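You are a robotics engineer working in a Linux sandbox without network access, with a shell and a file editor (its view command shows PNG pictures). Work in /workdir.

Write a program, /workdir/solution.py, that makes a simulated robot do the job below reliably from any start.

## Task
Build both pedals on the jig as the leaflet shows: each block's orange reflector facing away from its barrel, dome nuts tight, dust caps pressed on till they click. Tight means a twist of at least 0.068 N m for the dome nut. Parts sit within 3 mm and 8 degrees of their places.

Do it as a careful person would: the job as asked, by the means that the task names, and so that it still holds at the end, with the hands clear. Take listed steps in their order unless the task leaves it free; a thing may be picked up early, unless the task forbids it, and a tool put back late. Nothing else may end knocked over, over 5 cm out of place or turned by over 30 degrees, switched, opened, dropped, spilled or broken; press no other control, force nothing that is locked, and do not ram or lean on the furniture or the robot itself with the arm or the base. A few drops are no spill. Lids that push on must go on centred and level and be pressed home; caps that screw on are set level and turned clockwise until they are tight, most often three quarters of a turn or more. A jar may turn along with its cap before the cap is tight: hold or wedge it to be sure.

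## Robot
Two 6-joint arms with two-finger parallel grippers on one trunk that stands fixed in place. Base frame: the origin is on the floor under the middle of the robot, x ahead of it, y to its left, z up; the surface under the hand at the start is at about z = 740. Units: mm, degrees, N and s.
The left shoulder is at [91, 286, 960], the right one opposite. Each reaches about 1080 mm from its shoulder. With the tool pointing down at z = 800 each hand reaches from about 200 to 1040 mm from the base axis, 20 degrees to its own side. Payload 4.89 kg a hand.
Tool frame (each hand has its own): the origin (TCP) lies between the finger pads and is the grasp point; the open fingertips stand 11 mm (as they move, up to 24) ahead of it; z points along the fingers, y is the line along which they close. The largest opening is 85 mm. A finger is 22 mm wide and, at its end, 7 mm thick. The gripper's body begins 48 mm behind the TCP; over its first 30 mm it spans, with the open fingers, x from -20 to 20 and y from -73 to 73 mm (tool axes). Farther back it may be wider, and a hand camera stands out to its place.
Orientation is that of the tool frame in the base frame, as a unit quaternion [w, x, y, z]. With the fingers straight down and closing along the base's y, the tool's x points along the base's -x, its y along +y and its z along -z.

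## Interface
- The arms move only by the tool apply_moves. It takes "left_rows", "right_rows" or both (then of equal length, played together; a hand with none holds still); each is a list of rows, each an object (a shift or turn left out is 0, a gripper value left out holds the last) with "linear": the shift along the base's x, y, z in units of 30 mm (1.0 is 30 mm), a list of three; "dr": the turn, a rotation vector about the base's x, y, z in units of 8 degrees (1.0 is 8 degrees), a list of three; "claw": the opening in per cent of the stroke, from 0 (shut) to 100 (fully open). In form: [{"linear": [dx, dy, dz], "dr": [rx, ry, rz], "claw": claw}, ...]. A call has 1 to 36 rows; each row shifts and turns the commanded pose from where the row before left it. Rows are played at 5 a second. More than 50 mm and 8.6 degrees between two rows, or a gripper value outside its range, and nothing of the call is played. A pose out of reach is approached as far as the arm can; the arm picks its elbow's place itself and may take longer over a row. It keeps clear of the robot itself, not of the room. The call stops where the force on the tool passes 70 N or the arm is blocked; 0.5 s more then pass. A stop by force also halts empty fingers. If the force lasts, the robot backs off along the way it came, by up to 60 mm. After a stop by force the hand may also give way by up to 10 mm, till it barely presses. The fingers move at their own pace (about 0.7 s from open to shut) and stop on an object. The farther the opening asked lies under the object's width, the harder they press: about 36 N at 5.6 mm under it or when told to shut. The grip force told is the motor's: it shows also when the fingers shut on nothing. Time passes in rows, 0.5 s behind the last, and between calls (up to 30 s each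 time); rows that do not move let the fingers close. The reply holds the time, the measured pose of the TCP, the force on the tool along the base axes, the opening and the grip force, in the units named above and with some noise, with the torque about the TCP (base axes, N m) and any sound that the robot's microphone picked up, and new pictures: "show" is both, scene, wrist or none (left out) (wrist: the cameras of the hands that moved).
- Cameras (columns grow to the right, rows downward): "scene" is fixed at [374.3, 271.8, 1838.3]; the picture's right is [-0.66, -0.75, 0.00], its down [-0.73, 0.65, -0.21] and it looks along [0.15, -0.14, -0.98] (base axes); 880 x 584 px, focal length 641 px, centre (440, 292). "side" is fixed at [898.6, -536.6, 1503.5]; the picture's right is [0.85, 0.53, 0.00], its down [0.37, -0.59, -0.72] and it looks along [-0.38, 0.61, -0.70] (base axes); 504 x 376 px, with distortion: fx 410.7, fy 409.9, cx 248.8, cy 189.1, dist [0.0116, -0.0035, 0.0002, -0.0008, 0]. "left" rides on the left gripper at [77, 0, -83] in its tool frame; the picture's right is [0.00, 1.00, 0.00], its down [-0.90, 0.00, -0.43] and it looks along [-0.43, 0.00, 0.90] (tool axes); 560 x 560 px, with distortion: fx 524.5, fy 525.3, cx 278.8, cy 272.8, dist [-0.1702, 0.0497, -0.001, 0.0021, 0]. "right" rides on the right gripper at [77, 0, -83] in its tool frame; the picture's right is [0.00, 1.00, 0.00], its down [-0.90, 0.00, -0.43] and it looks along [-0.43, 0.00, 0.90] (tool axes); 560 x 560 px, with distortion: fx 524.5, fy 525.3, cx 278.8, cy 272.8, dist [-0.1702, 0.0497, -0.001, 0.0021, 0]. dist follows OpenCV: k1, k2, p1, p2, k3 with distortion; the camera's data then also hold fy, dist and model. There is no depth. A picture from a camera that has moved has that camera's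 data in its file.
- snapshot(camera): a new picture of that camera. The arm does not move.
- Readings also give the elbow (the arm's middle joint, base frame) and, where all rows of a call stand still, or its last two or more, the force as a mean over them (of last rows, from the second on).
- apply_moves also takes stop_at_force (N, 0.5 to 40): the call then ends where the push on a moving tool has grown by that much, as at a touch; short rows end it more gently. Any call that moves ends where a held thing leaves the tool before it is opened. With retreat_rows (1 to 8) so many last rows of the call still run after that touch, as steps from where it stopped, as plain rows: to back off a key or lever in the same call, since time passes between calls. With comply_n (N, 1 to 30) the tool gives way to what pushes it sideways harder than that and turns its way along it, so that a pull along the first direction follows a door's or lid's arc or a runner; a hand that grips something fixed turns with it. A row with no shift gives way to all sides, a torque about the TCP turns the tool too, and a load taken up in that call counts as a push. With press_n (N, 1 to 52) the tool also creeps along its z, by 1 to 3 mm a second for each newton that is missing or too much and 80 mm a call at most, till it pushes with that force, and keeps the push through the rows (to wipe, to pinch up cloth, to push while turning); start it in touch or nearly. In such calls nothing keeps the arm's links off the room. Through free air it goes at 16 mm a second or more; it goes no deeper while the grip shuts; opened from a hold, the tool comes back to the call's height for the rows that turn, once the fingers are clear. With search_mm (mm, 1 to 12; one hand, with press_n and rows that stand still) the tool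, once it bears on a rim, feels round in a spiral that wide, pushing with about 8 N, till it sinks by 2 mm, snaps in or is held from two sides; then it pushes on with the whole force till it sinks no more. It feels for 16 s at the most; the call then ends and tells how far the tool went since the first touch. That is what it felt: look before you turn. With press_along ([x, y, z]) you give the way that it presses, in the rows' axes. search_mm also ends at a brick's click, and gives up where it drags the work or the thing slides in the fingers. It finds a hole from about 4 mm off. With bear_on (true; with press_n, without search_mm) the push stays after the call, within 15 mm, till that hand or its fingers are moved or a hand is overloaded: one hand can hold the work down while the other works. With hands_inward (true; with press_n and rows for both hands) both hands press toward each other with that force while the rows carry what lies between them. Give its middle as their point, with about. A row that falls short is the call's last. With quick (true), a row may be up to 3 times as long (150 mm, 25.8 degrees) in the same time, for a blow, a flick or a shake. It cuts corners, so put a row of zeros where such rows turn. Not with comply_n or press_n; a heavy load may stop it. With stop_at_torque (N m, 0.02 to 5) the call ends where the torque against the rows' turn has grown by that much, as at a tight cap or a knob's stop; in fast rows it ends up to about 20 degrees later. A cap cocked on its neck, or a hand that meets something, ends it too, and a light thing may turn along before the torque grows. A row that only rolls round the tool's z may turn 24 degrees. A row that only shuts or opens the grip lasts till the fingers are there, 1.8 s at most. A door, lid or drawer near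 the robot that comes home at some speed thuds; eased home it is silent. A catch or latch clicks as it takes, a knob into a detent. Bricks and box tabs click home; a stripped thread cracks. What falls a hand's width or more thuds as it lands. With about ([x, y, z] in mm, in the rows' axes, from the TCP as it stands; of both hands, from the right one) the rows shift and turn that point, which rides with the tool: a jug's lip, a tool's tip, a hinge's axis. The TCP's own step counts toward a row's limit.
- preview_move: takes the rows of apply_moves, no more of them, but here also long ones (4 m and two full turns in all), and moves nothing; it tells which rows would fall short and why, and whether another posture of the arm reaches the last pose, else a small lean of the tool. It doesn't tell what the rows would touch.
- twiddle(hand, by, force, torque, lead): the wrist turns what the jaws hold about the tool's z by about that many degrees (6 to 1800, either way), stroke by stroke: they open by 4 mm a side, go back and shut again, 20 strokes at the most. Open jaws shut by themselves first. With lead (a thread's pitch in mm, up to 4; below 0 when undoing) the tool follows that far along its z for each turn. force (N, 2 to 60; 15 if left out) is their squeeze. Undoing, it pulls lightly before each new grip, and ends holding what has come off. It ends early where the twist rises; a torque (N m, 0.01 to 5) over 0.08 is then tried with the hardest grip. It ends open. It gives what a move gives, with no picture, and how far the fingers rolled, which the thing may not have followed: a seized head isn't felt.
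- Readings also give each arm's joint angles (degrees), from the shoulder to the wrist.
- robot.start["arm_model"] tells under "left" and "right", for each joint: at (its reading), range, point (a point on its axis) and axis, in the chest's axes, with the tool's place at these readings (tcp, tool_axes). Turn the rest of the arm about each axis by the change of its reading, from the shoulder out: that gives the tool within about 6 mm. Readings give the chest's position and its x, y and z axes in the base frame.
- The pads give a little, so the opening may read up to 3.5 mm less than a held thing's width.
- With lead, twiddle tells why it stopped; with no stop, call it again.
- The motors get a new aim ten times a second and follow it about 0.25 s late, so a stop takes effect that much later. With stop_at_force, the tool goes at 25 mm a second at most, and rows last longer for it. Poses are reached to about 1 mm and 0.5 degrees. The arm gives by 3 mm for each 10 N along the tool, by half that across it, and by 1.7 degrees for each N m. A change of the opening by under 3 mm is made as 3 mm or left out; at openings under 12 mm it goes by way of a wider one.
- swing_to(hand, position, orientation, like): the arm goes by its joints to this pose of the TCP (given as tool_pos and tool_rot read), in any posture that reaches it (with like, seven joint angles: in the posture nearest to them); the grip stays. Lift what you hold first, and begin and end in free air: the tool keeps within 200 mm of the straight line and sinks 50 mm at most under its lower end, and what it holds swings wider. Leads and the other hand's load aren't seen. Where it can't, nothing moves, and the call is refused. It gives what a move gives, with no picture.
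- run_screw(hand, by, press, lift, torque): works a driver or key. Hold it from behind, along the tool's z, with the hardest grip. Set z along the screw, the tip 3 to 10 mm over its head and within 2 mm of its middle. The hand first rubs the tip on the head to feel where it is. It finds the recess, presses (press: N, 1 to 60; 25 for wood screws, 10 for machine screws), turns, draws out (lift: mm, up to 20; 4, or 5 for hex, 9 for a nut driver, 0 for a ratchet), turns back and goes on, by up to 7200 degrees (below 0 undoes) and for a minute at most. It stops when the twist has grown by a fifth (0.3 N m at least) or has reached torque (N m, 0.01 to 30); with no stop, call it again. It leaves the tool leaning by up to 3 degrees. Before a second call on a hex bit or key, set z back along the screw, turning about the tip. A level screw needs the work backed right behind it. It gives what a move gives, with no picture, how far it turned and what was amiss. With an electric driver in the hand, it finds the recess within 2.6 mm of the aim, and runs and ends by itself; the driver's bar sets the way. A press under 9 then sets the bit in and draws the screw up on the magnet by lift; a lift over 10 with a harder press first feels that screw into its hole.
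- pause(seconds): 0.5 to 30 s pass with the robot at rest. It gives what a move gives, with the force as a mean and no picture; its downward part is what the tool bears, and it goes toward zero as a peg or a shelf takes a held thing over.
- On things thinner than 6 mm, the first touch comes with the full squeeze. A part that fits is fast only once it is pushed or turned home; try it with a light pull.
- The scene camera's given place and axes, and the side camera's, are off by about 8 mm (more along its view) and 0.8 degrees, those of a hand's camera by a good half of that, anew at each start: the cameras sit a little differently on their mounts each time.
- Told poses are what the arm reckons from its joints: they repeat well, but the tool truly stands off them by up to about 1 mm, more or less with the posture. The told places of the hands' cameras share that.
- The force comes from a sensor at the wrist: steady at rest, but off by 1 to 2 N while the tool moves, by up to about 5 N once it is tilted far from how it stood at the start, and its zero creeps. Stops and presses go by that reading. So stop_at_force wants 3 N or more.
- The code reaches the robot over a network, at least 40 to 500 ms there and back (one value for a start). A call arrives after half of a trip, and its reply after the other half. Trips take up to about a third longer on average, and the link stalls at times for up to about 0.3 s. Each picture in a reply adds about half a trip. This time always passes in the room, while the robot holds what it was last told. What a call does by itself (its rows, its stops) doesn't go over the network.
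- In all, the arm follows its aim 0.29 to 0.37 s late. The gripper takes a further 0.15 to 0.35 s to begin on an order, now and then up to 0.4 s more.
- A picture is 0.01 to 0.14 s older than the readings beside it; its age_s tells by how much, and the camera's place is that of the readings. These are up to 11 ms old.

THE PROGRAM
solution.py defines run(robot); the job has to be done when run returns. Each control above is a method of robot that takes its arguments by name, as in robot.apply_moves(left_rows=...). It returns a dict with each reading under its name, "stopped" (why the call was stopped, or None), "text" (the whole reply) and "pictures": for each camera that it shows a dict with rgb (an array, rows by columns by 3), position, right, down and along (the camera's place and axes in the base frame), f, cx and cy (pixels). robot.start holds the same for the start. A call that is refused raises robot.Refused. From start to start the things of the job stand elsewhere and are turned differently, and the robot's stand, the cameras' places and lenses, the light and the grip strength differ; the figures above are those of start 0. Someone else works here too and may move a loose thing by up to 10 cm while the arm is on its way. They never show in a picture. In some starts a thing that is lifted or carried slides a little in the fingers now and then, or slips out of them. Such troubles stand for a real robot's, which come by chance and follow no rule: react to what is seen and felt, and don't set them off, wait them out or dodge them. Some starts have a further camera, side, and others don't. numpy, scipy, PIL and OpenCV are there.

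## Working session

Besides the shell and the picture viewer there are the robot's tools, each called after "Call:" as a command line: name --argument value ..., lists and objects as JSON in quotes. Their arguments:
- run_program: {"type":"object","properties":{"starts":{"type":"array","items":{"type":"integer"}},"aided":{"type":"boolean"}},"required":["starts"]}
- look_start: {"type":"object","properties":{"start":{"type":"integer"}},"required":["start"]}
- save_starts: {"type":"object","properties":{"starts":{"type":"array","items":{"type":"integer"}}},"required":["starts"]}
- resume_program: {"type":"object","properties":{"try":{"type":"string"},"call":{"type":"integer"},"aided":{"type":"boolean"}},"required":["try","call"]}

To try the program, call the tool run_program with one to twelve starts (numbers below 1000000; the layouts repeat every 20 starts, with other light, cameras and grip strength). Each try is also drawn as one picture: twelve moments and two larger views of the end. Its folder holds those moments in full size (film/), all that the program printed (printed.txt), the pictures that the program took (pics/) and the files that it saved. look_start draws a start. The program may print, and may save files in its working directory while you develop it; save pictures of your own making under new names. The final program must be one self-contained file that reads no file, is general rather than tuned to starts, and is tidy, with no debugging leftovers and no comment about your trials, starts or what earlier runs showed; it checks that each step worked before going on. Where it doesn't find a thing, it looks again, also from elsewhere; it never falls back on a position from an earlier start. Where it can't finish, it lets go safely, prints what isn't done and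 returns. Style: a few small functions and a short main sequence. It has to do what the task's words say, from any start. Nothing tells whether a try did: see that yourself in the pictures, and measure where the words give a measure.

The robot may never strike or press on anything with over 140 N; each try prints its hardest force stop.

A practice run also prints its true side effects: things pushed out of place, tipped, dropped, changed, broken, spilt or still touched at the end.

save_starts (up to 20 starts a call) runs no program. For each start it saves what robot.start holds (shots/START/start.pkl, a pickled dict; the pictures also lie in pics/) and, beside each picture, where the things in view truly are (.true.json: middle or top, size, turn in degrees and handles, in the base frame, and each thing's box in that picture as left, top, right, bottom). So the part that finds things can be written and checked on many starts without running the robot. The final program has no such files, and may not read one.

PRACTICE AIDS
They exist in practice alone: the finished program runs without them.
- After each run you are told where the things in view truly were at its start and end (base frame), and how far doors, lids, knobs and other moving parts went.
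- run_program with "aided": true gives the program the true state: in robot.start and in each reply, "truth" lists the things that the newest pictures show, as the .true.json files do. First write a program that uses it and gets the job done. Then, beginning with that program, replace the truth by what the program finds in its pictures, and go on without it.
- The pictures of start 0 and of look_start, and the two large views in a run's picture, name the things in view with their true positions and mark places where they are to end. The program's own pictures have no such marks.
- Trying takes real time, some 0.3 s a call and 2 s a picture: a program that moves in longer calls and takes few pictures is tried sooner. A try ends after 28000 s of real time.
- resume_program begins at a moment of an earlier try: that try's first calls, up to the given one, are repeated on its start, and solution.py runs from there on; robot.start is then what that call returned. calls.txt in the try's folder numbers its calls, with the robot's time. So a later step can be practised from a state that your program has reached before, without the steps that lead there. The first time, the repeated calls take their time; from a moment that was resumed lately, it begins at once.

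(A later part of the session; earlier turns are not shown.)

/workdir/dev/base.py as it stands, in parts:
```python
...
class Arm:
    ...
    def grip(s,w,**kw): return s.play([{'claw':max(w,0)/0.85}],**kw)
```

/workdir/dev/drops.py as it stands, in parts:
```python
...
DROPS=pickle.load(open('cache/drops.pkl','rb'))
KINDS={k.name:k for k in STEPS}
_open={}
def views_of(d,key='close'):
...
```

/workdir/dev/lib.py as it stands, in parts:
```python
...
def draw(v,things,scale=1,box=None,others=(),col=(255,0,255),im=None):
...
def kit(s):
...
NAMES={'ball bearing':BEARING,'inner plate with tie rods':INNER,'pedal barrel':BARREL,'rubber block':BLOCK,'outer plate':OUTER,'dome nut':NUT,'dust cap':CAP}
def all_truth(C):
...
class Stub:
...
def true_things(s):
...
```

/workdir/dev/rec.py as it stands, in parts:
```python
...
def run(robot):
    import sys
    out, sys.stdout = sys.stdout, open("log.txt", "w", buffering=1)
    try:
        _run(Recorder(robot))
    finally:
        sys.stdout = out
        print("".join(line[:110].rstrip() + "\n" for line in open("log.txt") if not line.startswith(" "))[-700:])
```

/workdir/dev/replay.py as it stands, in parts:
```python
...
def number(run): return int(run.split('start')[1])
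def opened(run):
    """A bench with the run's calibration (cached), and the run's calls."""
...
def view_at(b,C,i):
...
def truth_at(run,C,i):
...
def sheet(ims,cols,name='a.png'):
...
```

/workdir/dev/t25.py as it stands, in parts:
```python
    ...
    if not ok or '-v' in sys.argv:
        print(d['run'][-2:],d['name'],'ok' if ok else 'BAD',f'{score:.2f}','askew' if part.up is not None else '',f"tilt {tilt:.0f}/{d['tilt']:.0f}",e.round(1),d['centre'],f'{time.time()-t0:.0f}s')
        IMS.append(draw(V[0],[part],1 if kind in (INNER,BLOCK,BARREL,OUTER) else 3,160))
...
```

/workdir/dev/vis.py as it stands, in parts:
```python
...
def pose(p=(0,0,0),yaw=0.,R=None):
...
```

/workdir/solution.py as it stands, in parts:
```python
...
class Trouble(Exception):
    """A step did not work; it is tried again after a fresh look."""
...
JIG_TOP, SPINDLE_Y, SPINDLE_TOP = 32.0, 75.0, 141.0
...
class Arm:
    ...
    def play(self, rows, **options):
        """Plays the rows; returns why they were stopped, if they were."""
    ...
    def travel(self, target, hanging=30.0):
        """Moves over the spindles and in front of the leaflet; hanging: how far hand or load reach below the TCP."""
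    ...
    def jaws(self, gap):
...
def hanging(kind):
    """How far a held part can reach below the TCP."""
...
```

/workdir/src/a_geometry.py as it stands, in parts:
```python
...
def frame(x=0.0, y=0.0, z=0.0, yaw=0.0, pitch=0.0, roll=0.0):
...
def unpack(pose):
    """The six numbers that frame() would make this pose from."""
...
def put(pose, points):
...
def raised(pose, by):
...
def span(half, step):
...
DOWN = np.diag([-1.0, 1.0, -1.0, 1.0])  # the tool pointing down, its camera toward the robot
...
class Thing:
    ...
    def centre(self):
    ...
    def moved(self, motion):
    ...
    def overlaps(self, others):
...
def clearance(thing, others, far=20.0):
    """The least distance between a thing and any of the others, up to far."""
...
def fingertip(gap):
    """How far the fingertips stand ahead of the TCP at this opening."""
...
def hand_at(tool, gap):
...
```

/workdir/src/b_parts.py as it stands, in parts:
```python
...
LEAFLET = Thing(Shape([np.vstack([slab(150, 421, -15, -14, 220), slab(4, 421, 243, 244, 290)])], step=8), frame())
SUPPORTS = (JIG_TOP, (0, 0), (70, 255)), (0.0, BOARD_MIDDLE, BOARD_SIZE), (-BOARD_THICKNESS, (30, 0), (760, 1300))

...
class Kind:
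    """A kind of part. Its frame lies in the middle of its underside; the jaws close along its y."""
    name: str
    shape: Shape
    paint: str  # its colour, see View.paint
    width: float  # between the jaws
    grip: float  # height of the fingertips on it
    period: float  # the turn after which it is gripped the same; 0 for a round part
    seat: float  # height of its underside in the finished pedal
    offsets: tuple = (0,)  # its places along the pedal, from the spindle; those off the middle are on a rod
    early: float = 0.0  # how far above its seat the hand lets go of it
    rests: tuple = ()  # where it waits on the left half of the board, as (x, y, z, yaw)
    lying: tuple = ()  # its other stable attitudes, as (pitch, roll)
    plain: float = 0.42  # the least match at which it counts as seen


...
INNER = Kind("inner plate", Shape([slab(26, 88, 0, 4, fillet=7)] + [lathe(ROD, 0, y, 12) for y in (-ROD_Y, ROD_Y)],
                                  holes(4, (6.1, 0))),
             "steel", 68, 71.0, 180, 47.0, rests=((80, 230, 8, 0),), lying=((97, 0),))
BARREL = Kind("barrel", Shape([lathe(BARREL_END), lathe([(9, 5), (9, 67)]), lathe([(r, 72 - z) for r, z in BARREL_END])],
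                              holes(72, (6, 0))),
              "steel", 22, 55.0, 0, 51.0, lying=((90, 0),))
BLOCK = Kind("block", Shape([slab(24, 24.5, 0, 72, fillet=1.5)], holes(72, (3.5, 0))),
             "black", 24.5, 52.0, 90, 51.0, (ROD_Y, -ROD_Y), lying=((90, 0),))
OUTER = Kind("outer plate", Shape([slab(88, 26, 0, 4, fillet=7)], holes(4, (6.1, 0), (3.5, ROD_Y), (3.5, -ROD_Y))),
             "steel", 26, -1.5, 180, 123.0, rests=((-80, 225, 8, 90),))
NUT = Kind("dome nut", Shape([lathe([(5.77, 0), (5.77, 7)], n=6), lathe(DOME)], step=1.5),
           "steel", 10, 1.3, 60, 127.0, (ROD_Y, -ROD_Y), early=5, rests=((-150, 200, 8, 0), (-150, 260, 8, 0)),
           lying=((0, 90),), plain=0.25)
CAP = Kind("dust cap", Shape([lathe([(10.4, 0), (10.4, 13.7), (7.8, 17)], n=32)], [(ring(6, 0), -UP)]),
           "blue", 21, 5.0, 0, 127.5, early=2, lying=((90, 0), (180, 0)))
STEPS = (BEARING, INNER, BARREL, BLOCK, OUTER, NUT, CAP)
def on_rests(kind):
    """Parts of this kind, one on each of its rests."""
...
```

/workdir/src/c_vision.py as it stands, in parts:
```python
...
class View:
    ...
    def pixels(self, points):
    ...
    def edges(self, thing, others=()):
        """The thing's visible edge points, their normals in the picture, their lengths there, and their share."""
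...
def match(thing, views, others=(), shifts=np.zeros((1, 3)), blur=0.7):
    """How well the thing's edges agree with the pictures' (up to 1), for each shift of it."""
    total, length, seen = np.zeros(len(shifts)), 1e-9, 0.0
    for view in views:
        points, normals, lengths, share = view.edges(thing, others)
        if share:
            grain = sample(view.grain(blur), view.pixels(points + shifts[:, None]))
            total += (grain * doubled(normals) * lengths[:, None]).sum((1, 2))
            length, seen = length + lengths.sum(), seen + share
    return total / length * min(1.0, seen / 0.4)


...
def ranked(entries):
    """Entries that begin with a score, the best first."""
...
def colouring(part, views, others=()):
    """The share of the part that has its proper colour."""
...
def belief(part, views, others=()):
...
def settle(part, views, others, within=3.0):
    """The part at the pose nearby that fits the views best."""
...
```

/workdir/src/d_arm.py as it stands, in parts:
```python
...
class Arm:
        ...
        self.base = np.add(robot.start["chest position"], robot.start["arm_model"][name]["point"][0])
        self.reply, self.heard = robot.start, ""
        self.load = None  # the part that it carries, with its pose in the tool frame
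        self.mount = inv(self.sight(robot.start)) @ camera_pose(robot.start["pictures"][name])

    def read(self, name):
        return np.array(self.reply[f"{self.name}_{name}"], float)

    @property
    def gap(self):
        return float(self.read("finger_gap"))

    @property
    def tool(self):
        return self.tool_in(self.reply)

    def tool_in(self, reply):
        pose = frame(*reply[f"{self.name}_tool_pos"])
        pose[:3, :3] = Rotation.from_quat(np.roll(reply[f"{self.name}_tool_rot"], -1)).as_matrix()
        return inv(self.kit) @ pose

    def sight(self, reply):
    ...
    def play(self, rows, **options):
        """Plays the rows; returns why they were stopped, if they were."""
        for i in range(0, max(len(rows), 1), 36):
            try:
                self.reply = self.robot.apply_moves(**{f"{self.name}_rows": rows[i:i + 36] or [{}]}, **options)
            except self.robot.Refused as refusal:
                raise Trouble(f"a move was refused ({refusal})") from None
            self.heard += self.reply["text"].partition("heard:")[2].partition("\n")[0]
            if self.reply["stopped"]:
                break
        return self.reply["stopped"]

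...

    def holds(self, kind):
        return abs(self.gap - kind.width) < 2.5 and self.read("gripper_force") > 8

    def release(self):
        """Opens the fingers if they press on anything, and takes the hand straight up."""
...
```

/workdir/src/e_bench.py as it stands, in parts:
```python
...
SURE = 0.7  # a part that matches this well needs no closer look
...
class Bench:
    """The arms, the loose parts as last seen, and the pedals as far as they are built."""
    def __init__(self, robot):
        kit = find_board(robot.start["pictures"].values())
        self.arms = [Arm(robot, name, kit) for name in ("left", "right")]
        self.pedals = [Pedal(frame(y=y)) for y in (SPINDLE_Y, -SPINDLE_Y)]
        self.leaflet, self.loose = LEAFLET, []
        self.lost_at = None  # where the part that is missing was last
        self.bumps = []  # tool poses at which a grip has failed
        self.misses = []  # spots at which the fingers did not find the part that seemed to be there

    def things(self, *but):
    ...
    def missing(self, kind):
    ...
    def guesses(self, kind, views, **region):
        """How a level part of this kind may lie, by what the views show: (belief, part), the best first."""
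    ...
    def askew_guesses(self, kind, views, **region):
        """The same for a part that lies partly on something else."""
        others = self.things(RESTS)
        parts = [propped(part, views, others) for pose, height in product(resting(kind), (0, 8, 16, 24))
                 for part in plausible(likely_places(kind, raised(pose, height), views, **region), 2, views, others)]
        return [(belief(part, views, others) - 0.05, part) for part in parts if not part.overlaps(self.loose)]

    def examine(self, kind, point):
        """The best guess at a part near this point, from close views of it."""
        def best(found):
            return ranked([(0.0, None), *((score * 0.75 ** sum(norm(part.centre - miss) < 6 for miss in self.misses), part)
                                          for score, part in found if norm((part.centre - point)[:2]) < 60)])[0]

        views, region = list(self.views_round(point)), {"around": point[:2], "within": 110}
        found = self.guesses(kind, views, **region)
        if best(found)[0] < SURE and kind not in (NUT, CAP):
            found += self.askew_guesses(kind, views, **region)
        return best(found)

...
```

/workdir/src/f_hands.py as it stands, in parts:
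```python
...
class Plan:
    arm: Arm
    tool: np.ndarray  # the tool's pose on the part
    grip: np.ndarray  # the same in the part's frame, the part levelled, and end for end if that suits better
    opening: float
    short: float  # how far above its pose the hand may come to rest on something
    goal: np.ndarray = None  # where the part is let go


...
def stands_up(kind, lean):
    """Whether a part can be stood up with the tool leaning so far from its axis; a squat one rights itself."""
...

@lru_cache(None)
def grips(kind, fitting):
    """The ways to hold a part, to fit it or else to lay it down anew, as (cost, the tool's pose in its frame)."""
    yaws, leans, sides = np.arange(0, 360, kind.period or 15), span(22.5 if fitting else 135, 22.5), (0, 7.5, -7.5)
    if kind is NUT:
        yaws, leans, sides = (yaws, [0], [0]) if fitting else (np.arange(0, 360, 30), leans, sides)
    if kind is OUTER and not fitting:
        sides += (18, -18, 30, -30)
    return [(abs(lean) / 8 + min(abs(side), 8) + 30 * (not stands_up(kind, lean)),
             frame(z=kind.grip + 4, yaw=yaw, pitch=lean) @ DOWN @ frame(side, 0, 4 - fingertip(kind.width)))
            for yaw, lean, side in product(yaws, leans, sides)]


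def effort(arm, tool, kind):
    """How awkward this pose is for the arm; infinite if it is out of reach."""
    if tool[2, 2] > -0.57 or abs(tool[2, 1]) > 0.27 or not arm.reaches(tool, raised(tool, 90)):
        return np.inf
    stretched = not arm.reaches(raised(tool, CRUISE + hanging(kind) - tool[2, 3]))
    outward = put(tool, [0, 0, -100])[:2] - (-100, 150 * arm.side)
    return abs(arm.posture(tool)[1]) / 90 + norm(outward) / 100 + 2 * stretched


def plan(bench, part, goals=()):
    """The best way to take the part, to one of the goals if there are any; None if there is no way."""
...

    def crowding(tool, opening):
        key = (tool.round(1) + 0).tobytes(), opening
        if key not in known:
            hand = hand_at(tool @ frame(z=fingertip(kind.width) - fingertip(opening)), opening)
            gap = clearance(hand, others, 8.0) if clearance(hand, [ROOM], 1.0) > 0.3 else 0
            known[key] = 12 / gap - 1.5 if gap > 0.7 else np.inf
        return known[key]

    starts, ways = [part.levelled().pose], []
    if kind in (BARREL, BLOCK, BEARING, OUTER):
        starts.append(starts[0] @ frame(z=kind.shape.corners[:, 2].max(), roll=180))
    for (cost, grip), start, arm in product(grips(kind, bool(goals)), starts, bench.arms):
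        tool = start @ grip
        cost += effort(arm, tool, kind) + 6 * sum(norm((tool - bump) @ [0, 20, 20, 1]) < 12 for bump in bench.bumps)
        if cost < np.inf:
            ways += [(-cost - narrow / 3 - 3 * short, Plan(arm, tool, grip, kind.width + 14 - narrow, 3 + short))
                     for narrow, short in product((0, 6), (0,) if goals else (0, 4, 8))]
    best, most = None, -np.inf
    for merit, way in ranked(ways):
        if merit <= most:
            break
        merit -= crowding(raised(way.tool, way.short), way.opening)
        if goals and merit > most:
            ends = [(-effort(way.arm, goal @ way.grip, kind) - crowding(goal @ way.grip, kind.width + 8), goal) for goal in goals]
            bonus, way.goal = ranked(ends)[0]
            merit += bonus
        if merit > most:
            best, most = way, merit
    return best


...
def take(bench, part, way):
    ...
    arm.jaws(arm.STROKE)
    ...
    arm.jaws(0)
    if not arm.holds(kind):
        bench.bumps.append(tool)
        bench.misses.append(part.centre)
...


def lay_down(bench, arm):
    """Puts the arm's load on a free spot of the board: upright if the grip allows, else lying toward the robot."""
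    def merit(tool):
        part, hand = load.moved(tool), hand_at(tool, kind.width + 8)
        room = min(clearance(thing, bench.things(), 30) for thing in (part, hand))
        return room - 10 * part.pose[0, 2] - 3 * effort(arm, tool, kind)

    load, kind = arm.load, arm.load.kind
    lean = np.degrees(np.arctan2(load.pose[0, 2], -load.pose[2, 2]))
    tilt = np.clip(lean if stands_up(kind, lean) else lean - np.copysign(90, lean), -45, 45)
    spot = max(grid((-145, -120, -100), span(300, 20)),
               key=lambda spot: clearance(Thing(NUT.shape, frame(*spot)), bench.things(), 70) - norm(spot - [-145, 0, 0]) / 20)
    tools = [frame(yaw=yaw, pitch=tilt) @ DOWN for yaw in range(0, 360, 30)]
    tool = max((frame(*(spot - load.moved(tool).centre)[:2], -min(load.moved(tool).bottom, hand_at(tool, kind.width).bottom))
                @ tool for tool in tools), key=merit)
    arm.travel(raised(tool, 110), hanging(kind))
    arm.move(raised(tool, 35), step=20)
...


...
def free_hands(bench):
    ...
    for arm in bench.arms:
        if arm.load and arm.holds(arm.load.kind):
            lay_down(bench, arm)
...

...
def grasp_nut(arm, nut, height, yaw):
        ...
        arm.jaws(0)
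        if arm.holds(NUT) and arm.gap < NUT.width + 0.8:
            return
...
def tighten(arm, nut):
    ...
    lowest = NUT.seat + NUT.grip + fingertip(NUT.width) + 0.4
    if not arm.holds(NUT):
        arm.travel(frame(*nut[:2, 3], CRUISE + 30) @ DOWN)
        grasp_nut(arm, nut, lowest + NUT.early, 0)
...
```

View /workdir/dev/a.png

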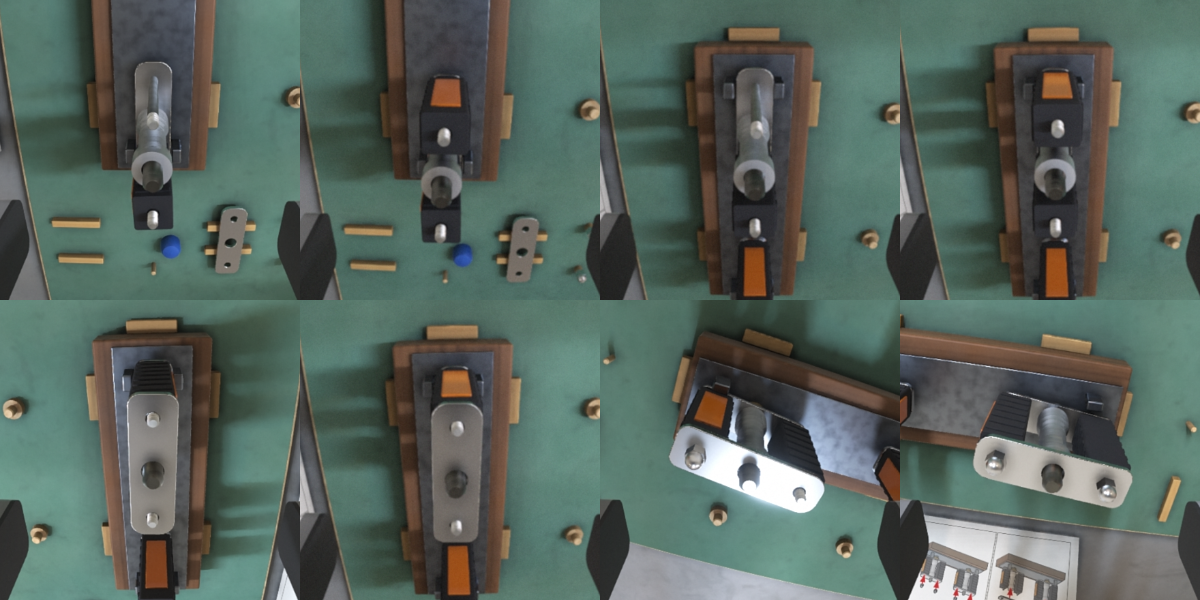

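```bash
cd /workdir && python - <<'EOF'
p='src/e_bench.py'; s=open(p).read()
s=s.replace('''        return [(belief(part, views, others) - 0.05, part) for part in parts if not part.overlaps(self.loose)]
''','''        return [(belief(part, views, others) - 0.03, part) for part in parts
                if (part.pose[:3, :3] @ part.up)[2] < np.cos(np.radians(4)) and not part.overlaps(self.loose)]
''')
s=s.replace("if best(found)[0] < SURE and kind not in (NUT, CAP):","if best(found)[0] < SURE + 0.1 and kind not in (NUT, CAP):")
open(p,'w').write(s)
EOF
cd dev && cat > t28.py <<'EOF'
"""survey's detection on recorded runs, against the truth"""
from replay import *
import resource
for run in sys.argv[1:]:
    b,C=opened(run); s=number(run); K=kit(s); t0=time.time()
    idx=[i for i,c in enumerate(C[:90]) if c[0]=='apply_moves' and c[2].get('pictures')]
    idx=idx[7:13]+idx[20:26]; views=[view_at(b,C,i)[1] for i in idx]
    T=[t for t in all_truth([C[i] for i in [0]+idx]) if t['name'] in NAMES]; out=[]
    def examine(kind,point): out.append(f'examine {kind.name} {point.round()}'); return (0,None)
    b.examine=examine; lows=[]
    for kind in STEPS:
        for part in on_rests(kind):
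            seen=settle(part,views,b.things(),1 if kind is NUT else 3); sc=belief(seen,views,b.things()); lows.append((kind.name[:3],round(sc,2)))
            if sc>kind.plain and not seen.overlaps(b.loose): b.loose.append(part if kind is NUT else seen)
    for kind in STEPS:
        if b.missing(kind):
            G=b.guesses(kind,views); acc=[]
            for sc,p in G:
                if not p.overlaps(b.loose+[q for _,q in acc]) and len(acc)<b.missing(kind)+1: acc.append((sc,p))
            def err(p): return min([norm(put(inv(K),t['centre'])-p.centre) for t in T if NAMES[t['name']] is kind]+[99])
            out.append(kind.name[:3]+' '+' '.join(f'{sc:.2f}({err(p):.0f})' for sc,p in acc)); b.loose+=[p for _,p in acc[:b.missing(kind)]]
    print(run[-7:],'nut',min(v for k,v in lows if k=='dom'),'rest',min(v for k,v in lows if k!='dom'),'|',' | '.join(out),f'{time.time()-t0:.0f}s',resource.getrusage(0).ru_maxrss//1024,flush=True)
EOF
(timeout 575 python t28.py 011_start22 011_start23 011_start25 011_start26 011_start27 011_start28 011_start29 011_start31 011_start33 011_start36 011_start37 011_start39 > /tmp/o1 2>&1 & timeout 575 python t28.py 012_start4{0,1,2,3,4,5,7,8,9} 012_start5{0,1} > /tmp/o2 2>&1; wait; cat /tmp/o1 /tmp/o2)
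```

```text
start22 nut 0.43 rest 0.77 | bar 0.77(1) 0.77(1) 0.47(99) | blo 0.80(0) 0.75(0) 0.75(1) 0.69(1) 0.41(99) | dus 0.83(1) 0.82(99) 23s 344
start23 nut 0.42 rest 0.79 | bar 0.83(1) 0.79(1) 0.33(99) | blo 0.82(1) 0.82(1) 0.74(1) 0.60(0) 0.41(99) | dus 0.82(99) 0.74(1) 24s 590
start25 nut 0.41 rest 0.77 | bar 0.76(1) 0.73(1) 0.25(99) | blo 0.80(0) 0.80(1) 0.79(1) 0.79(1) 0.41(99) | dus 0.86(1) 0.79(99) 22s 590
start26 nut 0.43 rest 0.79 | bar 0.80(1) 0.76(1) 0.31(99) | blo 0.79(1) 0.75(1) 0.74(1) 0.73(1) 0.43(99) | dus 0.85(1) 0.83(1) 23s 590
start27 nut 0.39 rest 0.79 | bar 0.83(1) 0.78(1) 0.34(99) | blo 0.80(1) 0.80(1) 0.79(1) 0.75(1) 0.36(99) | dus 0.85(1) 0.80(99) 23s 605
start28 nut 0.42 rest 0.76 | bar 0.77(1) 0.74(1) 0.30(99) | blo 0.84(1) 0.82(1) 0.81(0) 0.79(1) 0.37(99) | dus 0.82(99) 0.65(1) 22s 605
start29 nut 0.35 rest 0.74 | bar 0.77(1) 0.72(1) 0.25(99) | blo 0.77(1) 0.76(1) 0.74(0) 0.69(1) 0.35(99) | dus 0.75(99) 0.65(1) 23s 605
start31 nut 0.41 rest 0.8 | bar 0.81(1) 0.72(0) 0.36(99) | blo 0.84(1) 0.82(1) 0.80(0) 0.70(2) 0.32(99) | dus 0.85(1) 0.80(99) 25s 605
start33 nut 0.4 rest 0.79 | bar 0.84(1) 0.77(1) 0.29(99) | blo 0.82(1) 0.81(1) 0.75(1) 0.74(1) 0.33(99) | dus 0.89(99) 0.81(1) 24s 605
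start36 nut 0.38 rest 0.76 | bar 0.72(1) 0.71(1) 0.69(99) | blo 0.82(1) 0.80(0) 0.79(1) 0.79(1) 0.42(99) | dus 0.85(99) 0.85(1) 24s 605
start37 nut 0.39 rest 0.8 | bar 0.82(0) 0.77(1) 0.23(99) | blo 0.83(1) 0.81(1) 0.79(1) 0.69(1) 0.35(99) | dus 0.88(99) 0.87(1) 23s 605
start39 nut 0.35 rest 0.76 | bar 0.75(1) 0.51(1) 0.27(99) | blo 0.79(1) 0.78(1) 0.76(1) 0.69(0) 0.37(99) | dus 0.82(99) 0.82(1) 23s 605
start40 nut 0.39 rest 0.76 | bar 0.80(1) 0.70(1) 0.48(99) | blo 0.84(1) 0.81(1) 0.79(1) 0.67(1) 0.41(99) | dus 0.84(1) 0.83(99) 24s 355
start41 nut 0.44 rest 0.79 | bar 0.80(1) 0.75(1) 0.36(99) | blo 0.82(1) 0.80(0) 0.80(1) 0.70(1) 0.38(99) | dus 0.87(1) 0.82(99) 25s 376
start42 nut 0.4 rest 0.76 | bar 0.78(1) 0.76(1) 0.29(99) | blo 0.80(1) 0.75(1) 0.74(0) 0.71(1) 0.39(99) | dus 0.85(1) 0.80(99) 23s 380
start43 nut 0.42 rest 0.76 | bar 0.81(1) 0.75(1) 0.31(99) | blo 0.80(1) 0.78(1) 0.68(1) 0.59(1) 0.40(99) | dus 0.78(99) 0.72(1) 24s 380
start44 nut 0.39 rest 0.77 | bar 0.79(1) 0.79(1) 0.38(99) | blo 0.80(1) 0.79(1) 0.78(1) 0.76(1) 0.36(99) | dus 0.83(1) 0.82(99) 24s 382
start45 nut 0.35 rest 0.74 | bar 0.73(0) 0.68(1) 0.25(99) | blo 0.80(1) 0.79(1) 0.75(1) 0.75(1) 0.34(99) | dus 0.82(1) 0.81(99) 22s 393
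start47 nut 0.41 rest 0.77 | bar 0.82(1) 0.81(0) 0.40(99) | blo 0.83(1) 0.81(1) 0.80(1) 0.78(1) 0.37(99) | dus 0.84(1) 0.80(99) 23s 393
start48 nut 0.41 rest 0.75 | bar 0.76(1) 0.72(0) 0.31(99) | blo 0.82(1) 0.78(1) 0.77(1) 0.77(0) 0.46(99) | dus 0.85(99) 0.61(1) 24s 393
start49 nut 0.38 rest 0.77 | bar 0.70(1) 0.70(1) 0.23(99) | blo 0.75(1) 0.73(0) 0.73(1) 0.70(1) 0.33(99) | dus 0.79(99) 0.60(1) 24s 393
start50 nut 0.37 rest 0.78 | bar 0.80(1) 0.78(1) 0.51(99) | blo 0.83(1) 0.80(1) 0.80(1) 0.73(1) 0.45(99) | dus 0.86(99) 0.76(1) 24s 393
start51 nut 0.41 rest 0.79 | bar 0.82(1) 0.74(1) 0.34(99) | blo 0.84(1) 0.82(1) 0.79(0) 0.68(1) 0.19(99) | dus 0.83(1) 0.80(99) 25s 393
```

```bash
cd /workdir/dev && cat > t29.py <<'EOF'
from replay import *
IMS=[]
for run in ('011_start36','012_start50','012_start40','011_start39'):
    b,C=opened(run)
    idx=[i for i,c in enumerate(C[:90]) if c[0]=='apply_moves' and c[2].get('pictures')]
    idx=idx[7:13]+idx[20:26]; views=[view_at(b,C,i)[1] for i in idx]
    for kind in STEPS: b.loose+=on_rests(kind)
    acc=[]
    for sc,p in b.guesses(BARREL,views):
        if not p.overlaps([q for _,q in acc]) and len(acc)<3: acc.append((sc,p))
    for sc,p in acc[1:]:
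        print(run,round(sc,2),unpack(p.pose).round(),round(colouring(p,views,b.things()),2))
        v=max(views,key=lambda v:v.edges(p)[3]-norm(v.pixels(p.centre)-280)/2000); IMS.append(draw(v,[p],1,200))
sheet(IMS,4)
EOF
python t29.py
```

```text
011_start36 0.71 [  17. -262.   -0.    1.   -0.   -0.] 0.87
011_start36 0.69 [ 181. -666.   -3. -178.   90.    0.] 0.95
012_start50 0.78 [ 22. 332.   0.  -0.   0.   0.] 0.94
012_start50 0.51 [ 351. -195.   -3. -155.   90. -180.] 0.94
012_start40 0.7 [99. 97. -0. -0. -0.  0.] 0.95
012_start40 0.48 [ 414.  160.   -3.  -20.   90. -171.] 0.91
011_start39 0.51 [97. 34. -0.  0. -0.  0.] 0.98
011_start39 0.27 [ 205. -255.   -3.   -2.   90. -176.] 0.99
```

View /workdir/dev/a.png

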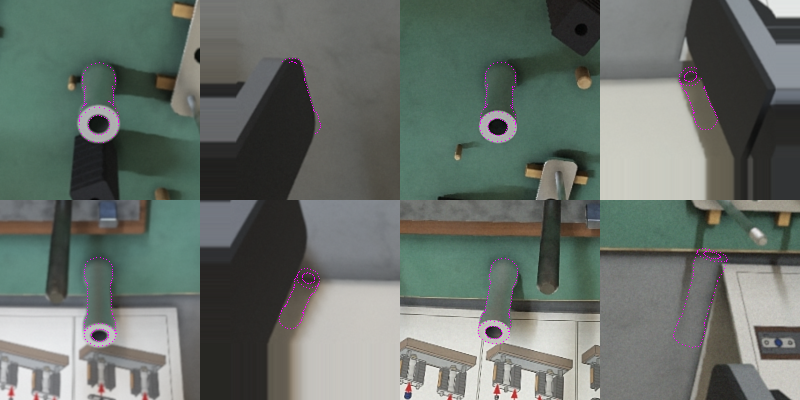

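```bash
cd /workdir && sed -i 's|return total / length \* min(1.0, seen / 0.4)|return total / length * min(1.0, seen / (0.4 * min(len(views), 3)))|' src/c_vision.py && sed -i 's|(-BOARD_THICKNESS, (30, 0), (760, 1300))|(-BOARD_THICKNESS, (0, 0), (700, 1300))|' src/b_parts.py && cd dev && cat > t8.py <<'EOF'
from lib import *
class FakeArm:
    pass
def relay(b,part,way):
    arm=way.arm; arm.load=Thing(part.shape,inv(way.grip),part.kind); got={}
    arm.travel=lambda t,h=0:got.update(tool=raised(t,-110)); arm.move=arm.feel=lambda *a,**k:None; arm.release=lambda:None
    b.loose.remove(part); lay_down(b,arm); new=arm.load.moved(got['tool']); arm.load=None
    note='->(%d %d tilt %d drop %.0f%s)'%(*new.centre[:2],np.degrees(np.arccos(new.pose[2,2].clip(-1,1))),new.bottom,'' if effort(arm,got['tool'],part.kind)<99 else ' UNREACH')
    if new.pose[2,2]>0.9: new.pose=frame(*new.centre[:2],0,unpack(new.pose)[3])
    else: new=new.moved(frame(z=-new.bottom))
    b.loose.append(new); return new,note
def sequence(b,part,place,verbose=True):
    kind=part.kind; o=''
    turns=[0] if kind is BLOCK else range(0,360,180 if kind.period==180 else 30); goals=[raised(place@frame(yaw=t),kind.early) for t in turns]
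    for _ in range(5):
        way=part.upright and plan(b,part,goals); direct=bool(way)
        way=way or plan(b,part)
        if not way: o+=' NONE!!!'; break
        oth=b.things(part); lean=np.degrees(np.arccos(np.clip(-way.grip[2,2],-1,1))); side=inv(way.grip)@[0,0,kind.grip+4,1]
        o+=' %s%s%s%s%s'%(way.arm.name[0],'/l%d'%round(lean) if lean>1 else '','/s%d'%side[0] if abs(side[0])>1 else '','/n' if way.opening-kind.width<10 else '','/sh%d'%way.short if way.short>3 else '')
        c=clearance(hand_at(raised(way.tool,way.short),way.opening),oth)
        if c<3: o+='/c%.1f'%c
        if direct: break
        part,note=relay(b,part,way); o+=note
    b.loose.remove(part); return kind.name[:3]+o
if __name__=='__main__':
  for s in map(int,sys.argv[1:]):
    st=Stub.__new__(Stub); st.start=pickle.load(open(f'../shots/{s}/start.pkl','rb'))
    t0=time.time(); b=Bench(st)
    for a in b.arms: a.kit=kit(s)
    b.loose=true_things(s); o=[]
    for kind in STEPS:
        b.loose+=[p for p in on_rests(kind) if not p.overlaps(b.loose)]
    for kind in STEPS:
        for pedal,offset in product(b.pedals,kind.offsets):
            place=pedal.place(kind,offset); parts=sorted([p for p in b.loose if p.kind is kind],key=lambda part: norm(part.centre-place[:3,3]))
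            if parts:
                r=sequence(b,parts[0],place)
                if len(r)>5: o.append(r)
            pedal.parts.append(Thing(kind.shape,place,kind))
    print(s,' | '.join(o),round(time.time()-t0),flush=True)
EOF
(timeout 575 python t8.py 0 1 2 3 4 5 6 7 8 9 > /tmp/o1 2>&1 & timeout 575 python t8.py 10 11 12 13 14 15 16 17 18 19 > /tmp/o2 2>&1; wait; cat /tmp/o1 /tmp/o2)
```

```text
0  3
1 blo r/l23 | blo l/l45->(-145 0 tilt 0 drop 0) r 3
2 blo r->(-145 0 tilt 0 drop 0) l 3
3 blo l/l23 | blo l/l45->(-145 0 tilt 0 drop 0) r 3
4  3
5  3
6 blo l/l45->(-145 0 tilt 0 drop 0) r 3
7  3
8  2
9  2
10  3
11 blo l/l45->(-145 0 tilt 0 drop 0) r 3
12 bea r/l22 | inn r/l23 | bar r/l23 | blo r/l23 | out r/l23 3
13  3
14  3
15 blo r/l23 3
16 bea r/l22 | inn r/l23 | bar r/l23 | blo l/l23 | out r/l23 4
17 dus l/l23 3
18  3
19 bea r/l22 | inn r/l23 | bar r/l23 | blo r/l23 | out r/l23 3
```

```bash
cd /workdir/dev && cat > t30.py <<'EOF'
"""examine() + planner on the deliberate drops"""
from drops import *
import drops, t8
from t8 import sequence
for k in ('plan','lay_down','effort','Thing','clearance','BLOCK','NUT'): pass
t8.__dict__.update({k:v for k,v in globals().items() if k in t8.__dict__ and k not in ('sequence','__name__')})
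names=sys.argv[1].split(',')
for n,d in enumerate(DROPS):
    if 'centre' not in d or not any(k in d['name'] for k in names) or d['centre'][2]<-20: continue
    b,V=views_of(d); C=drops._open[d['run']][1]; kind=KINDS[d['name']]
    for a in b.arms: a.__dict__.pop('travel',None)
    T=[t for i in d['close'] for t in truth_at(d['run'],C,i)]; b.loose=[]
    for t in T:
        if t.upright and norm(t.centre-d['centre'])>6 and not t.overlaps(b.loose): b.loose.append(t)
    f=f'cache/ex{n}.pkl'
    if not os.path.exists(f):
        extra=[p for p in on_rests(NUT) if kind is NUT and norm(p.centre-d['centre'])>6 and not p.overlaps(b.loose)]; b.loose+=extra
        b.views_round=lambda *p:V; score,part=b.examine(kind,d['centre']+[7,-9,0]); pickle.dump((score,part and (part.pose,part.up)),open(f,'wb'))
        for p in extra: b.loose.remove(p)
    score,r=pickle.load(open(f,'rb'))
    if not r or score<kind.plain: print(n,d['run'][-2:],d['name'],'unseen',round(score,2),d['centre'],d['tilt']); continue
    part=Thing(kind.shape,r[0],kind,r[1]); tilt=np.degrees(np.arccos(part.pose[2,2])); e=part.centre-d['centre']
    dt=min(abs(tilt-d['tilt']),abs(180-tilt-d['tilt']) if kind not in (CAP,NUT,INNER) else 99)
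    b.loose=[t for t in b.loose if abs(t.centre[0])>10 or t.centre[2]<40]+[part]; t0=time.time()
    for p in b.pedals: p.parts=[Thing(k.shape,p.place(k,o),k) for k in STEPS[:STEPS.index(kind)] for o in k.offsets]
    res=sequence(b,part,b.pedals[0].place(kind,kind.offsets[0]))
    for p in b.pedals: p.parts=[]
    if len(res)>5 or norm(e)>3 or dt>6: print(n,f"{score:.2f}{'A' if r[1] is not None else ''} t{d['tilt']:.0f}",'WRONG %s %d'%(e.round(),tilt) if norm(e)>3 or dt>6 else '',d['centre'].astype(int).tolist() if 'NONE' in res else '',res,flush=True)
EOF
(timeout 575 python t30.py nut,cap,bearing,inner > /tmp/o1 2>&1 & timeout 575 python t30.py outer,block,barrel > /tmp/o2 2>&1; wait; cat /tmp/o1 /tmp/o2)
```

```text
2 0.80A t10   inn l->(-145 0 tilt 0 drop 0) l
4 0.81A t20   bea l->(-145 0 tilt 0 drop 0) l
5 0.53 t90   dus r/l68/sh7->(-144 0 tilt 22 drop -0) l
6 0.51 t90   dom l/l45/n/sh7/c1.1->(-145 0 tilt 0 drop 3) l
9 0.47 t90   dom l/l45/s-7/n->(-145 0 tilt 0 drop 8) l
12 0.76A t94   inn r/l90/n->(-145 0 tilt 90 drop 0) l/l45->(-145 0 tilt 0 drop -0) l
16 0.50 t90   dom r/l68->(-145 0 tilt 22 drop 2) l
18 0.53 t90   dom l/l68/n->(-145 0 tilt 22 drop 2) l
26 0.28 t0 WRONG [ 34. -40.  -1.] 89  dom r/l45/s-7->(-145 0 tilt 0 drop 8) l
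28 0.49 t90   dom l/l68/n->(-145 0 tilt 22 drop 2) l
31 0.46A t94 WRONG [ 43.   9. -51.] 92 [45, 217, 40] inn NONE!!!
46 0.44 t0   dom l/c3.0
48 0.49 t90   dom l/l90/n/sh7/c1.4->(-145 0 tilt 90 drop -0) r/l68->(-145 0 tilt 22 drop 2) l
51 0.72A t105   inn l/l112/s7->(-145 0 tilt 90 drop 0) r/l45->(-145 0 tilt 0 drop -0) l
54 0.59 t151 WRONG [-0.  2.  1.] 0  dus l
55 0.50 t90   dom l/l68->(-145 0 tilt 22 drop 2) l
56 0.47 t90   dom l/l68/c2.0->(-145 0 tilt 22 drop 2) l
58 45 dome nut unseen 0.22 [ -50. -116.    6.] 121.0
64 0.86 t180   dus l/l135/n/c1.0->(-145 0 tilt 89 drop 0) r/l45->(-145 0 tilt 0 drop 0) l
66 0.50 t90   dom r/l68/n/c1.0->(-145 0 tilt 22 drop 2) l
68 0.51 t90   dom l/l68->(-145 0 tilt 22 drop 2) l
74 48 dome nut unseen 0.25 [-149. -200.   15.] 0.0
76 0.53 t90  [-115, 50, 4] dom NONE!!!
81 0.89A t21   bea r/s-7->(-145 0 tilt 0 drop 0) l
82 0.50 t90   dom l/l68/s7/sh7/c1.3->(-145 0 tilt 22 drop 7) l
84 0.49 t90   dom l/l68->(-145 0 tilt 22 drop 2) l
87 0.80 t0   inn r/l23
90 0.44 t0   dom l/c2.5
96 0.45A t98 WRONG [ 1. -3. -5.] 105  inn r/l45/s-7/sh7->(-145 0 tilt 0 drop -0) l
100 0.52 t90  [-65, 101, 5] dom NONE!!!
0 0.81 t90   blo r/l45->(-145 0 tilt 0 drop 0) l
1 0.44A t64 WRONG [  3. -53. -33.] 101 [139, 108, 26] bar NONE!!!
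3 0.88A t7   out r->(-145 0 tilt 0 drop 2) l
10 0.61 t90   blo l/l112/c0.8->(-145 0 tilt 90 drop -0) r/l45->(-145 0 tilt 0 drop 0) l
11 0.80 t90   bar r/l90/s7/c1.7->(-145 0 tilt 90 drop -0) l/l45->(-145 0 tilt 0 drop -0) l
13 0.94 t0   out l/s-30->(-145 0 tilt 0 drop 2) l
19 0.59 t90   blo r/l90->(-145 0 tilt 90 drop 0) l/l45->(-145 0 tilt 0 drop 0) l
20 0.81 t90   bar r/l45/n/sh11/c1.4->(-145 0 tilt 0 drop -0) l
22 0.90A t163   out r/l45/s-30->(-145 0 tilt 0 drop -0) l
32 0.43A t90 WRONG [14. -2.  4.] 21  out l/l23->(-145 0 tilt 0 drop 4) l
39 0.71 t90   blo l/l45/s7/n/sh11/c1.4->(-145 0 tilt 0 drop -0) l
40 0.82 t90   bar r/l45->(-145 0 tilt 0 drop -0) l
49 0.59 t90   blo l/l90/c1.7->(-145 0 tilt 90 drop 0) l/l45->(-145 0 tilt 0 drop 0) l
50 0.82 t90   bar r/l45/s7->(-145 0 tilt 0 drop -0) l
52 0.87A t9   out l/s-30->(-145 0 tilt 0 drop 2) l
59 0.77 t90   blo r/l45->(-145 0 tilt 0 drop 0) l
62 0.85A t154   out l/s-30/c2.6->(-145 0 tilt 0 drop 2) l
69 0.50 t90  [96, 20, 11] blo NONE!!!
70 0.76 t0   bar r/l23
77 0.70 t90  [72, -34, 12] blo NONE!!!
78 0.58 t0   bar r/l23
85 0.73A t67   blo r/l45/s7/sh7/c1.3->(-145 0 tilt 0 drop -0) l
94 0.62 t90   blo r/l112->(-145 0 tilt 90 drop -0) r/l45->(-145 0 tilt 0 drop 0) l
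95 0.83 t90   bar l/l90/n/sh7/c1.1->(-144 0 tilt 90 drop 0) r/l45->(-145 0 tilt 0 drop -0) l
```

```bash
cd /workdir && python - <<'EOF'
p='src/f_hands.py'; s=open(p).read()
def rep(a,b):
    global s
    assert s.count(a)==1,(a,s.count(a)); s=s.replace(a,b)
rep('''    opening: float
    short''','''    width: float
    opening: float
    short''')
i=s.index('@lru_cache(None)\ndef grips'); j=s.index('def effort')
s=s[:i]+'''@lru_cache(None)
def grips(kind, fitting):
    """The ways to hold a part, to fit it or else to lay it down anew: (cost, width, the tool's pose in its frame)."""
    yaws, leans, sides = np.arange(0, 360, kind.period or 15), span(22.5 if fitting else 135, 22.5), (0, 7.5, -7.5)
    if kind is NUT:
        yaws, leans, sides = (yaws, [0], [0]) if fitting else (np.arange(0, 360, 30), leans, sides)
    if kind is OUTER and not fitting:
        sides += (18, -18, 30, -30)
    ways = [(abs(lean) / 8 + abs(side) ** 0.7 * 2 + 30 * (not stands_up(kind, lean)), kind.width,
             frame(z=kind.grip + 4, yaw=yaw, pitch=lean) @ DOWN @ frame(side, 0, 4 - fingertip(kind.width)))
            for yaw, lean, side in product(yaws, leans, sides)]
    if not fitting and kind in (BARREL, BLOCK, NUT, CAP):  # by its ends
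        length = 2 * kind.shape.centre[2]
        ways += [(45 + abs(side), length,
                  frame(z=length / 2, yaw=yaw, pitch=90) @ DOWN @ frame(yaw=turn) @ frame(side, 0, 4 - fingertip(length)))
                 for yaw, turn, side in product(yaws, (90, -90), sides)]
    return ways


'''+s[j:]
rep('''    def crowding(tool, opening):
        key = (tool.round(1) + 0).tobytes(), opening
        if key not in known:
            hand = hand_at(tool @ frame(z=fingertip(kind.width) - fingertip(opening)), opening)
''','''    def crowding(tool, width, opening):
        key = (tool.round(1) + 0).tobytes(), opening
        if key not in known:
            hand = hand_at(tool @ frame(z=fingertip(width) - fingertip(opening)), opening)
''')
rep("for (cost, grip), start, arm in","for (cost, width, grip), start, arm in")
rep('''            ways += [(-cost - narrow / 3 - 3 * short, Plan(arm, tool, grip, kind.width + 14 - narrow, 3 + short))
''','''            ways += [(-cost - narrow / 3 - 4 * short, Plan(arm, tool, grip, width, width + 14 - narrow, 3 + short))
''')
rep("crowding(raised(way.tool, way.short), way.opening)","crowding(raised(way.tool, way.short), way.width, way.opening)")
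rep('''            ends = [(-effort(way.arm, goal @ way.grip, kind) - crowding(goal @ way.grip, kind.width + 8), goal) for goal in goals]
            bonus, way.goal = ranked(ends)[0]
''','''            bonus, way.goal = ranked((-effort(way.arm, goal @ way.grip, kind)
                                      - crowding(goal @ way.grip, way.width, way.width + 8), goal) for goal in goals)[0]
''')
rep('''    if not arm.holds(kind):
        bench.bumps''','''    if not arm.holding or abs(arm.gap - way.width) > 2.5:
        bench.bumps''')
rep("hand_at(tool, kind.width + 8)\n","hand_at(tool, arm.gap + 8)\n")
rep("np.arctan2(load.pose[0, 2], -load.pose[2, 2]))\n","np.arctan2(load.pose[0, 2], -load.pose[2, 2])) if abs(load.pose[1, 2]) < 0.7 else 0\n")
rep('''    tools = [frame(yaw=yaw, pitch=tilt) @ DOWN for yaw in range(0, 360, 30)]
    tool = max((frame(*(spot - load.moved(tool).centre)[:2], -min(load.moved(tool).bottom, hand_at(tool, kind.width).bottom))
                @ tool for tool in tools), key=merit)
''','''    tool = frame(pitch=tilt) @ DOWN
    tool = frame(*-load.moved(tool).centre[:2], -min(load.moved(tool).bottom, hand_at(tool, arm.gap).bottom)) @ tool
    tool = max((frame(*spot, yaw) @ tool for yaw in range(0, 360, 30)), key=merit)
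''')
rep("if arm.load and arm.holds(arm.load.kind):","if arm.load and arm.holding:")
rep("        if not arm.holds(kind):\n            raise","        if not arm.holding:\n            raise")
rep("if arm.holds(NUT) and arm.gap < NUT.width + 0.8:","if NUT.width - 2.5 < arm.gap < NUT.width + 0.8:")
rep("    if not arm.holds(NUT):\n        arm.travel","    if not arm.holding:\n        arm.travel")
open(p,'w').write(s)
p='src/d_arm.py'; s=open(p).read()
rep('''    def holds(self, kind):
        return abs(self.gap - kind.width) < 2.5 and self.read("gripper_force") > 8

''','')
rep('''    @property
    def tool(self):''','''    @property
    def holding(self):
        return self.gap > 7 and self.read("gripper_force") > 8

    @property
    def tool(self):''')
open(p,'w').write(s)
EOF
cd dev && sed -i "s/arm=way.arm; arm.load=/arm=way.arm; arm.reply={**arm.reply,arm.name+'_finger_gap':way.width}; arm.load=/; s/'\/n' if way.opening-kind.width<10/'\/E' if way.width!=kind.width else '\/n' if way.opening-kind.width<10/" t8.py && (timeout 575 python t30.py nut,cap,bearing,inner > /tmp/o1 2>&1 & timeout 575 python t30.py outer,block,barrel > /tmp/o2 2>&1; wait; cat /tmp/o1 /tmp/o2 | grep -E "NONE|/E|/sh|UNREACH|Error|File| out ")
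```

```text
5 0.53 t90   dus r/l68/sh7->(-144 0 tilt 22 drop -0) l
6 0.51 t90   dom l/l45/n/sh7/c1.1->(-145 0 tilt 0 drop 3) l
31 0.46A t94 WRONG [ 43.   9. -51.] 92 [45, 217, 40] inn NONE!!!
48 0.49 t90   dom l/l90/E->(-145 0 tilt 89 drop -0) l/l68->(-145 0 tilt 22 drop 2) l
76 0.53 t90   dom l/l90/E->(-145 0 tilt 89 drop -0) l/l68->(-145 0 tilt 22 drop 2) l
82 0.50 t90   dom l/l68/s7/sh7/c1.3->(-145 0 tilt 22 drop 7) l
96 0.45A t98 WRONG [ 1. -3. -5.] 105  inn r/l45/s-7/sh7->(-145 0 tilt 0 drop -0) l
100 0.52 t90   dom l/l90/E/sh7->(-145 0 tilt 90 drop -0) r/l68->(-145 0 tilt 22 drop 1) l
1 0.44A t64 WRONG [  3. -53. -33.] 101  bar l/l90/E/sh7->(-145 0 tilt 89 drop -0) l/l45->(-145 0 tilt 0 drop -0) l
3 0.88A t7   out r->(-145 0 tilt 0 drop 2) l
13 0.94 t0   out l/s-30->(-145 0 tilt 0 drop 2) l
22 0.90A t163   out r/l45/s-7/n/c2.0->(-145 0 tilt 0 drop 1) l
32 0.43A t90 WRONG [14. -2.  4.] 21  out l/l23->(-145 0 tilt 0 drop 4) l
39 0.71 t90   blo l/l90/E->(-145 0 tilt 89 drop -0) l/l45->(-145 0 tilt 0 drop 0) l
52 0.87A t9   out l/s-30->(-145 0 tilt 0 drop 2) l
62 0.85A t154   out l/l45/s18->(-145 0 tilt 0 drop 0) l
69 0.50 t90   blo l/l90/s7/E/c2.7->(-145 0 tilt 89 drop -0) l/l45->(-145 0 tilt 0 drop 0) l
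77 0.70 t90   blo r/l90/E->(-145 0 tilt 89 drop -0) l/l45->(-145 0 tilt 0 drop 0) l
85 0.73A t67   blo r/l45/s7/sh7/c1.3->(-145 0 tilt 0 drop -0) l
95 0.83 t90   bar l/l90/n/sh7/c1.1->(-144 0 tilt 90 drop 0) r/l45->(-145 0 tilt 0 drop -0) l
```

```bash
cd /workdir && cat > dev/inject.py <<'EOF'


# ---- development only: drops parts on purpose, to exercise the recovery
_thread, _dropped = thread, set()


def thread(bench, arm, pedal, offset, turn):
    kind = arm.load.kind
    key = (kind.name, offset, pedal.pose[1, 3] > 0)
    rng = np.random.default_rng(abs(int(bench.arms[0].robot.start["left_tool_pos"][0] * 10)) * 1000 + len(_dropped))
    if key not in _dropped:
        _dropped.add(key)
        if rng.random() < DROP_RATE:
            target = raised(pedal.place(kind, offset) @ turn, SPINDLE_TOP - kind.seat + 30) @ inv(arm.load.pose)
            rows = []
            arm.play = lambda r, **k: rows.extend(r)
            arm.travel(target, hanging(kind))
            del arm.play
            at = int(rng.integers(1, len(rows) - 1))
            rows[max(at - 1, 0)]["claw"] = 100 * (arm.gap + 12) / 85
            arm.play(rows[:at + 2])
            arm.play([{}] * 3)
            arm.jaws(0)
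            print("DROP", kind.name, at, len(rows), unpack(arm.tool)[:3].round())
            raise Trouble("injected")
    return _thread(bench, arm, pedal, offset, turn)


_examine = Bench.examine


def _logged(self, kind, point):
    score, part = _examine(self, kind, point)
    print("    examine", kind.name, np.round(point[:2]), round(score, 2), part and (part.centre.round().tolist(), round(np.degrees(np.arccos(part.pose[2, 2].clip(-1, 1)))), part.up is not None))
    return score, part


Bench.examine = _logged
EOF
(cat src/*.py dev/inject.py; echo "DROP_RATE = 0.3"; echo "tighten = lambda arm, nut: None"; cat dev/rec.py) > solution.py && python -c "import solution" && python -m pyflakes solution.py 2>/dev/null | head; sed -i 's/\[-700:\]/[-330:]/; s/line\[:110\]/line[:80]/' dev/rec.py && (cat src/*.py dev/inject.py; echo "DROP_RATE = 0.3"; echo "tighten = lambda arm, nut: None"; cat dev/rec.py) > solution.py; nproc; free -m
```

```text
2
               total        used        free      shared  buff/cache   available
Mem:            3984         376        2974          13         859        3607
Swap:              0           0           0
```

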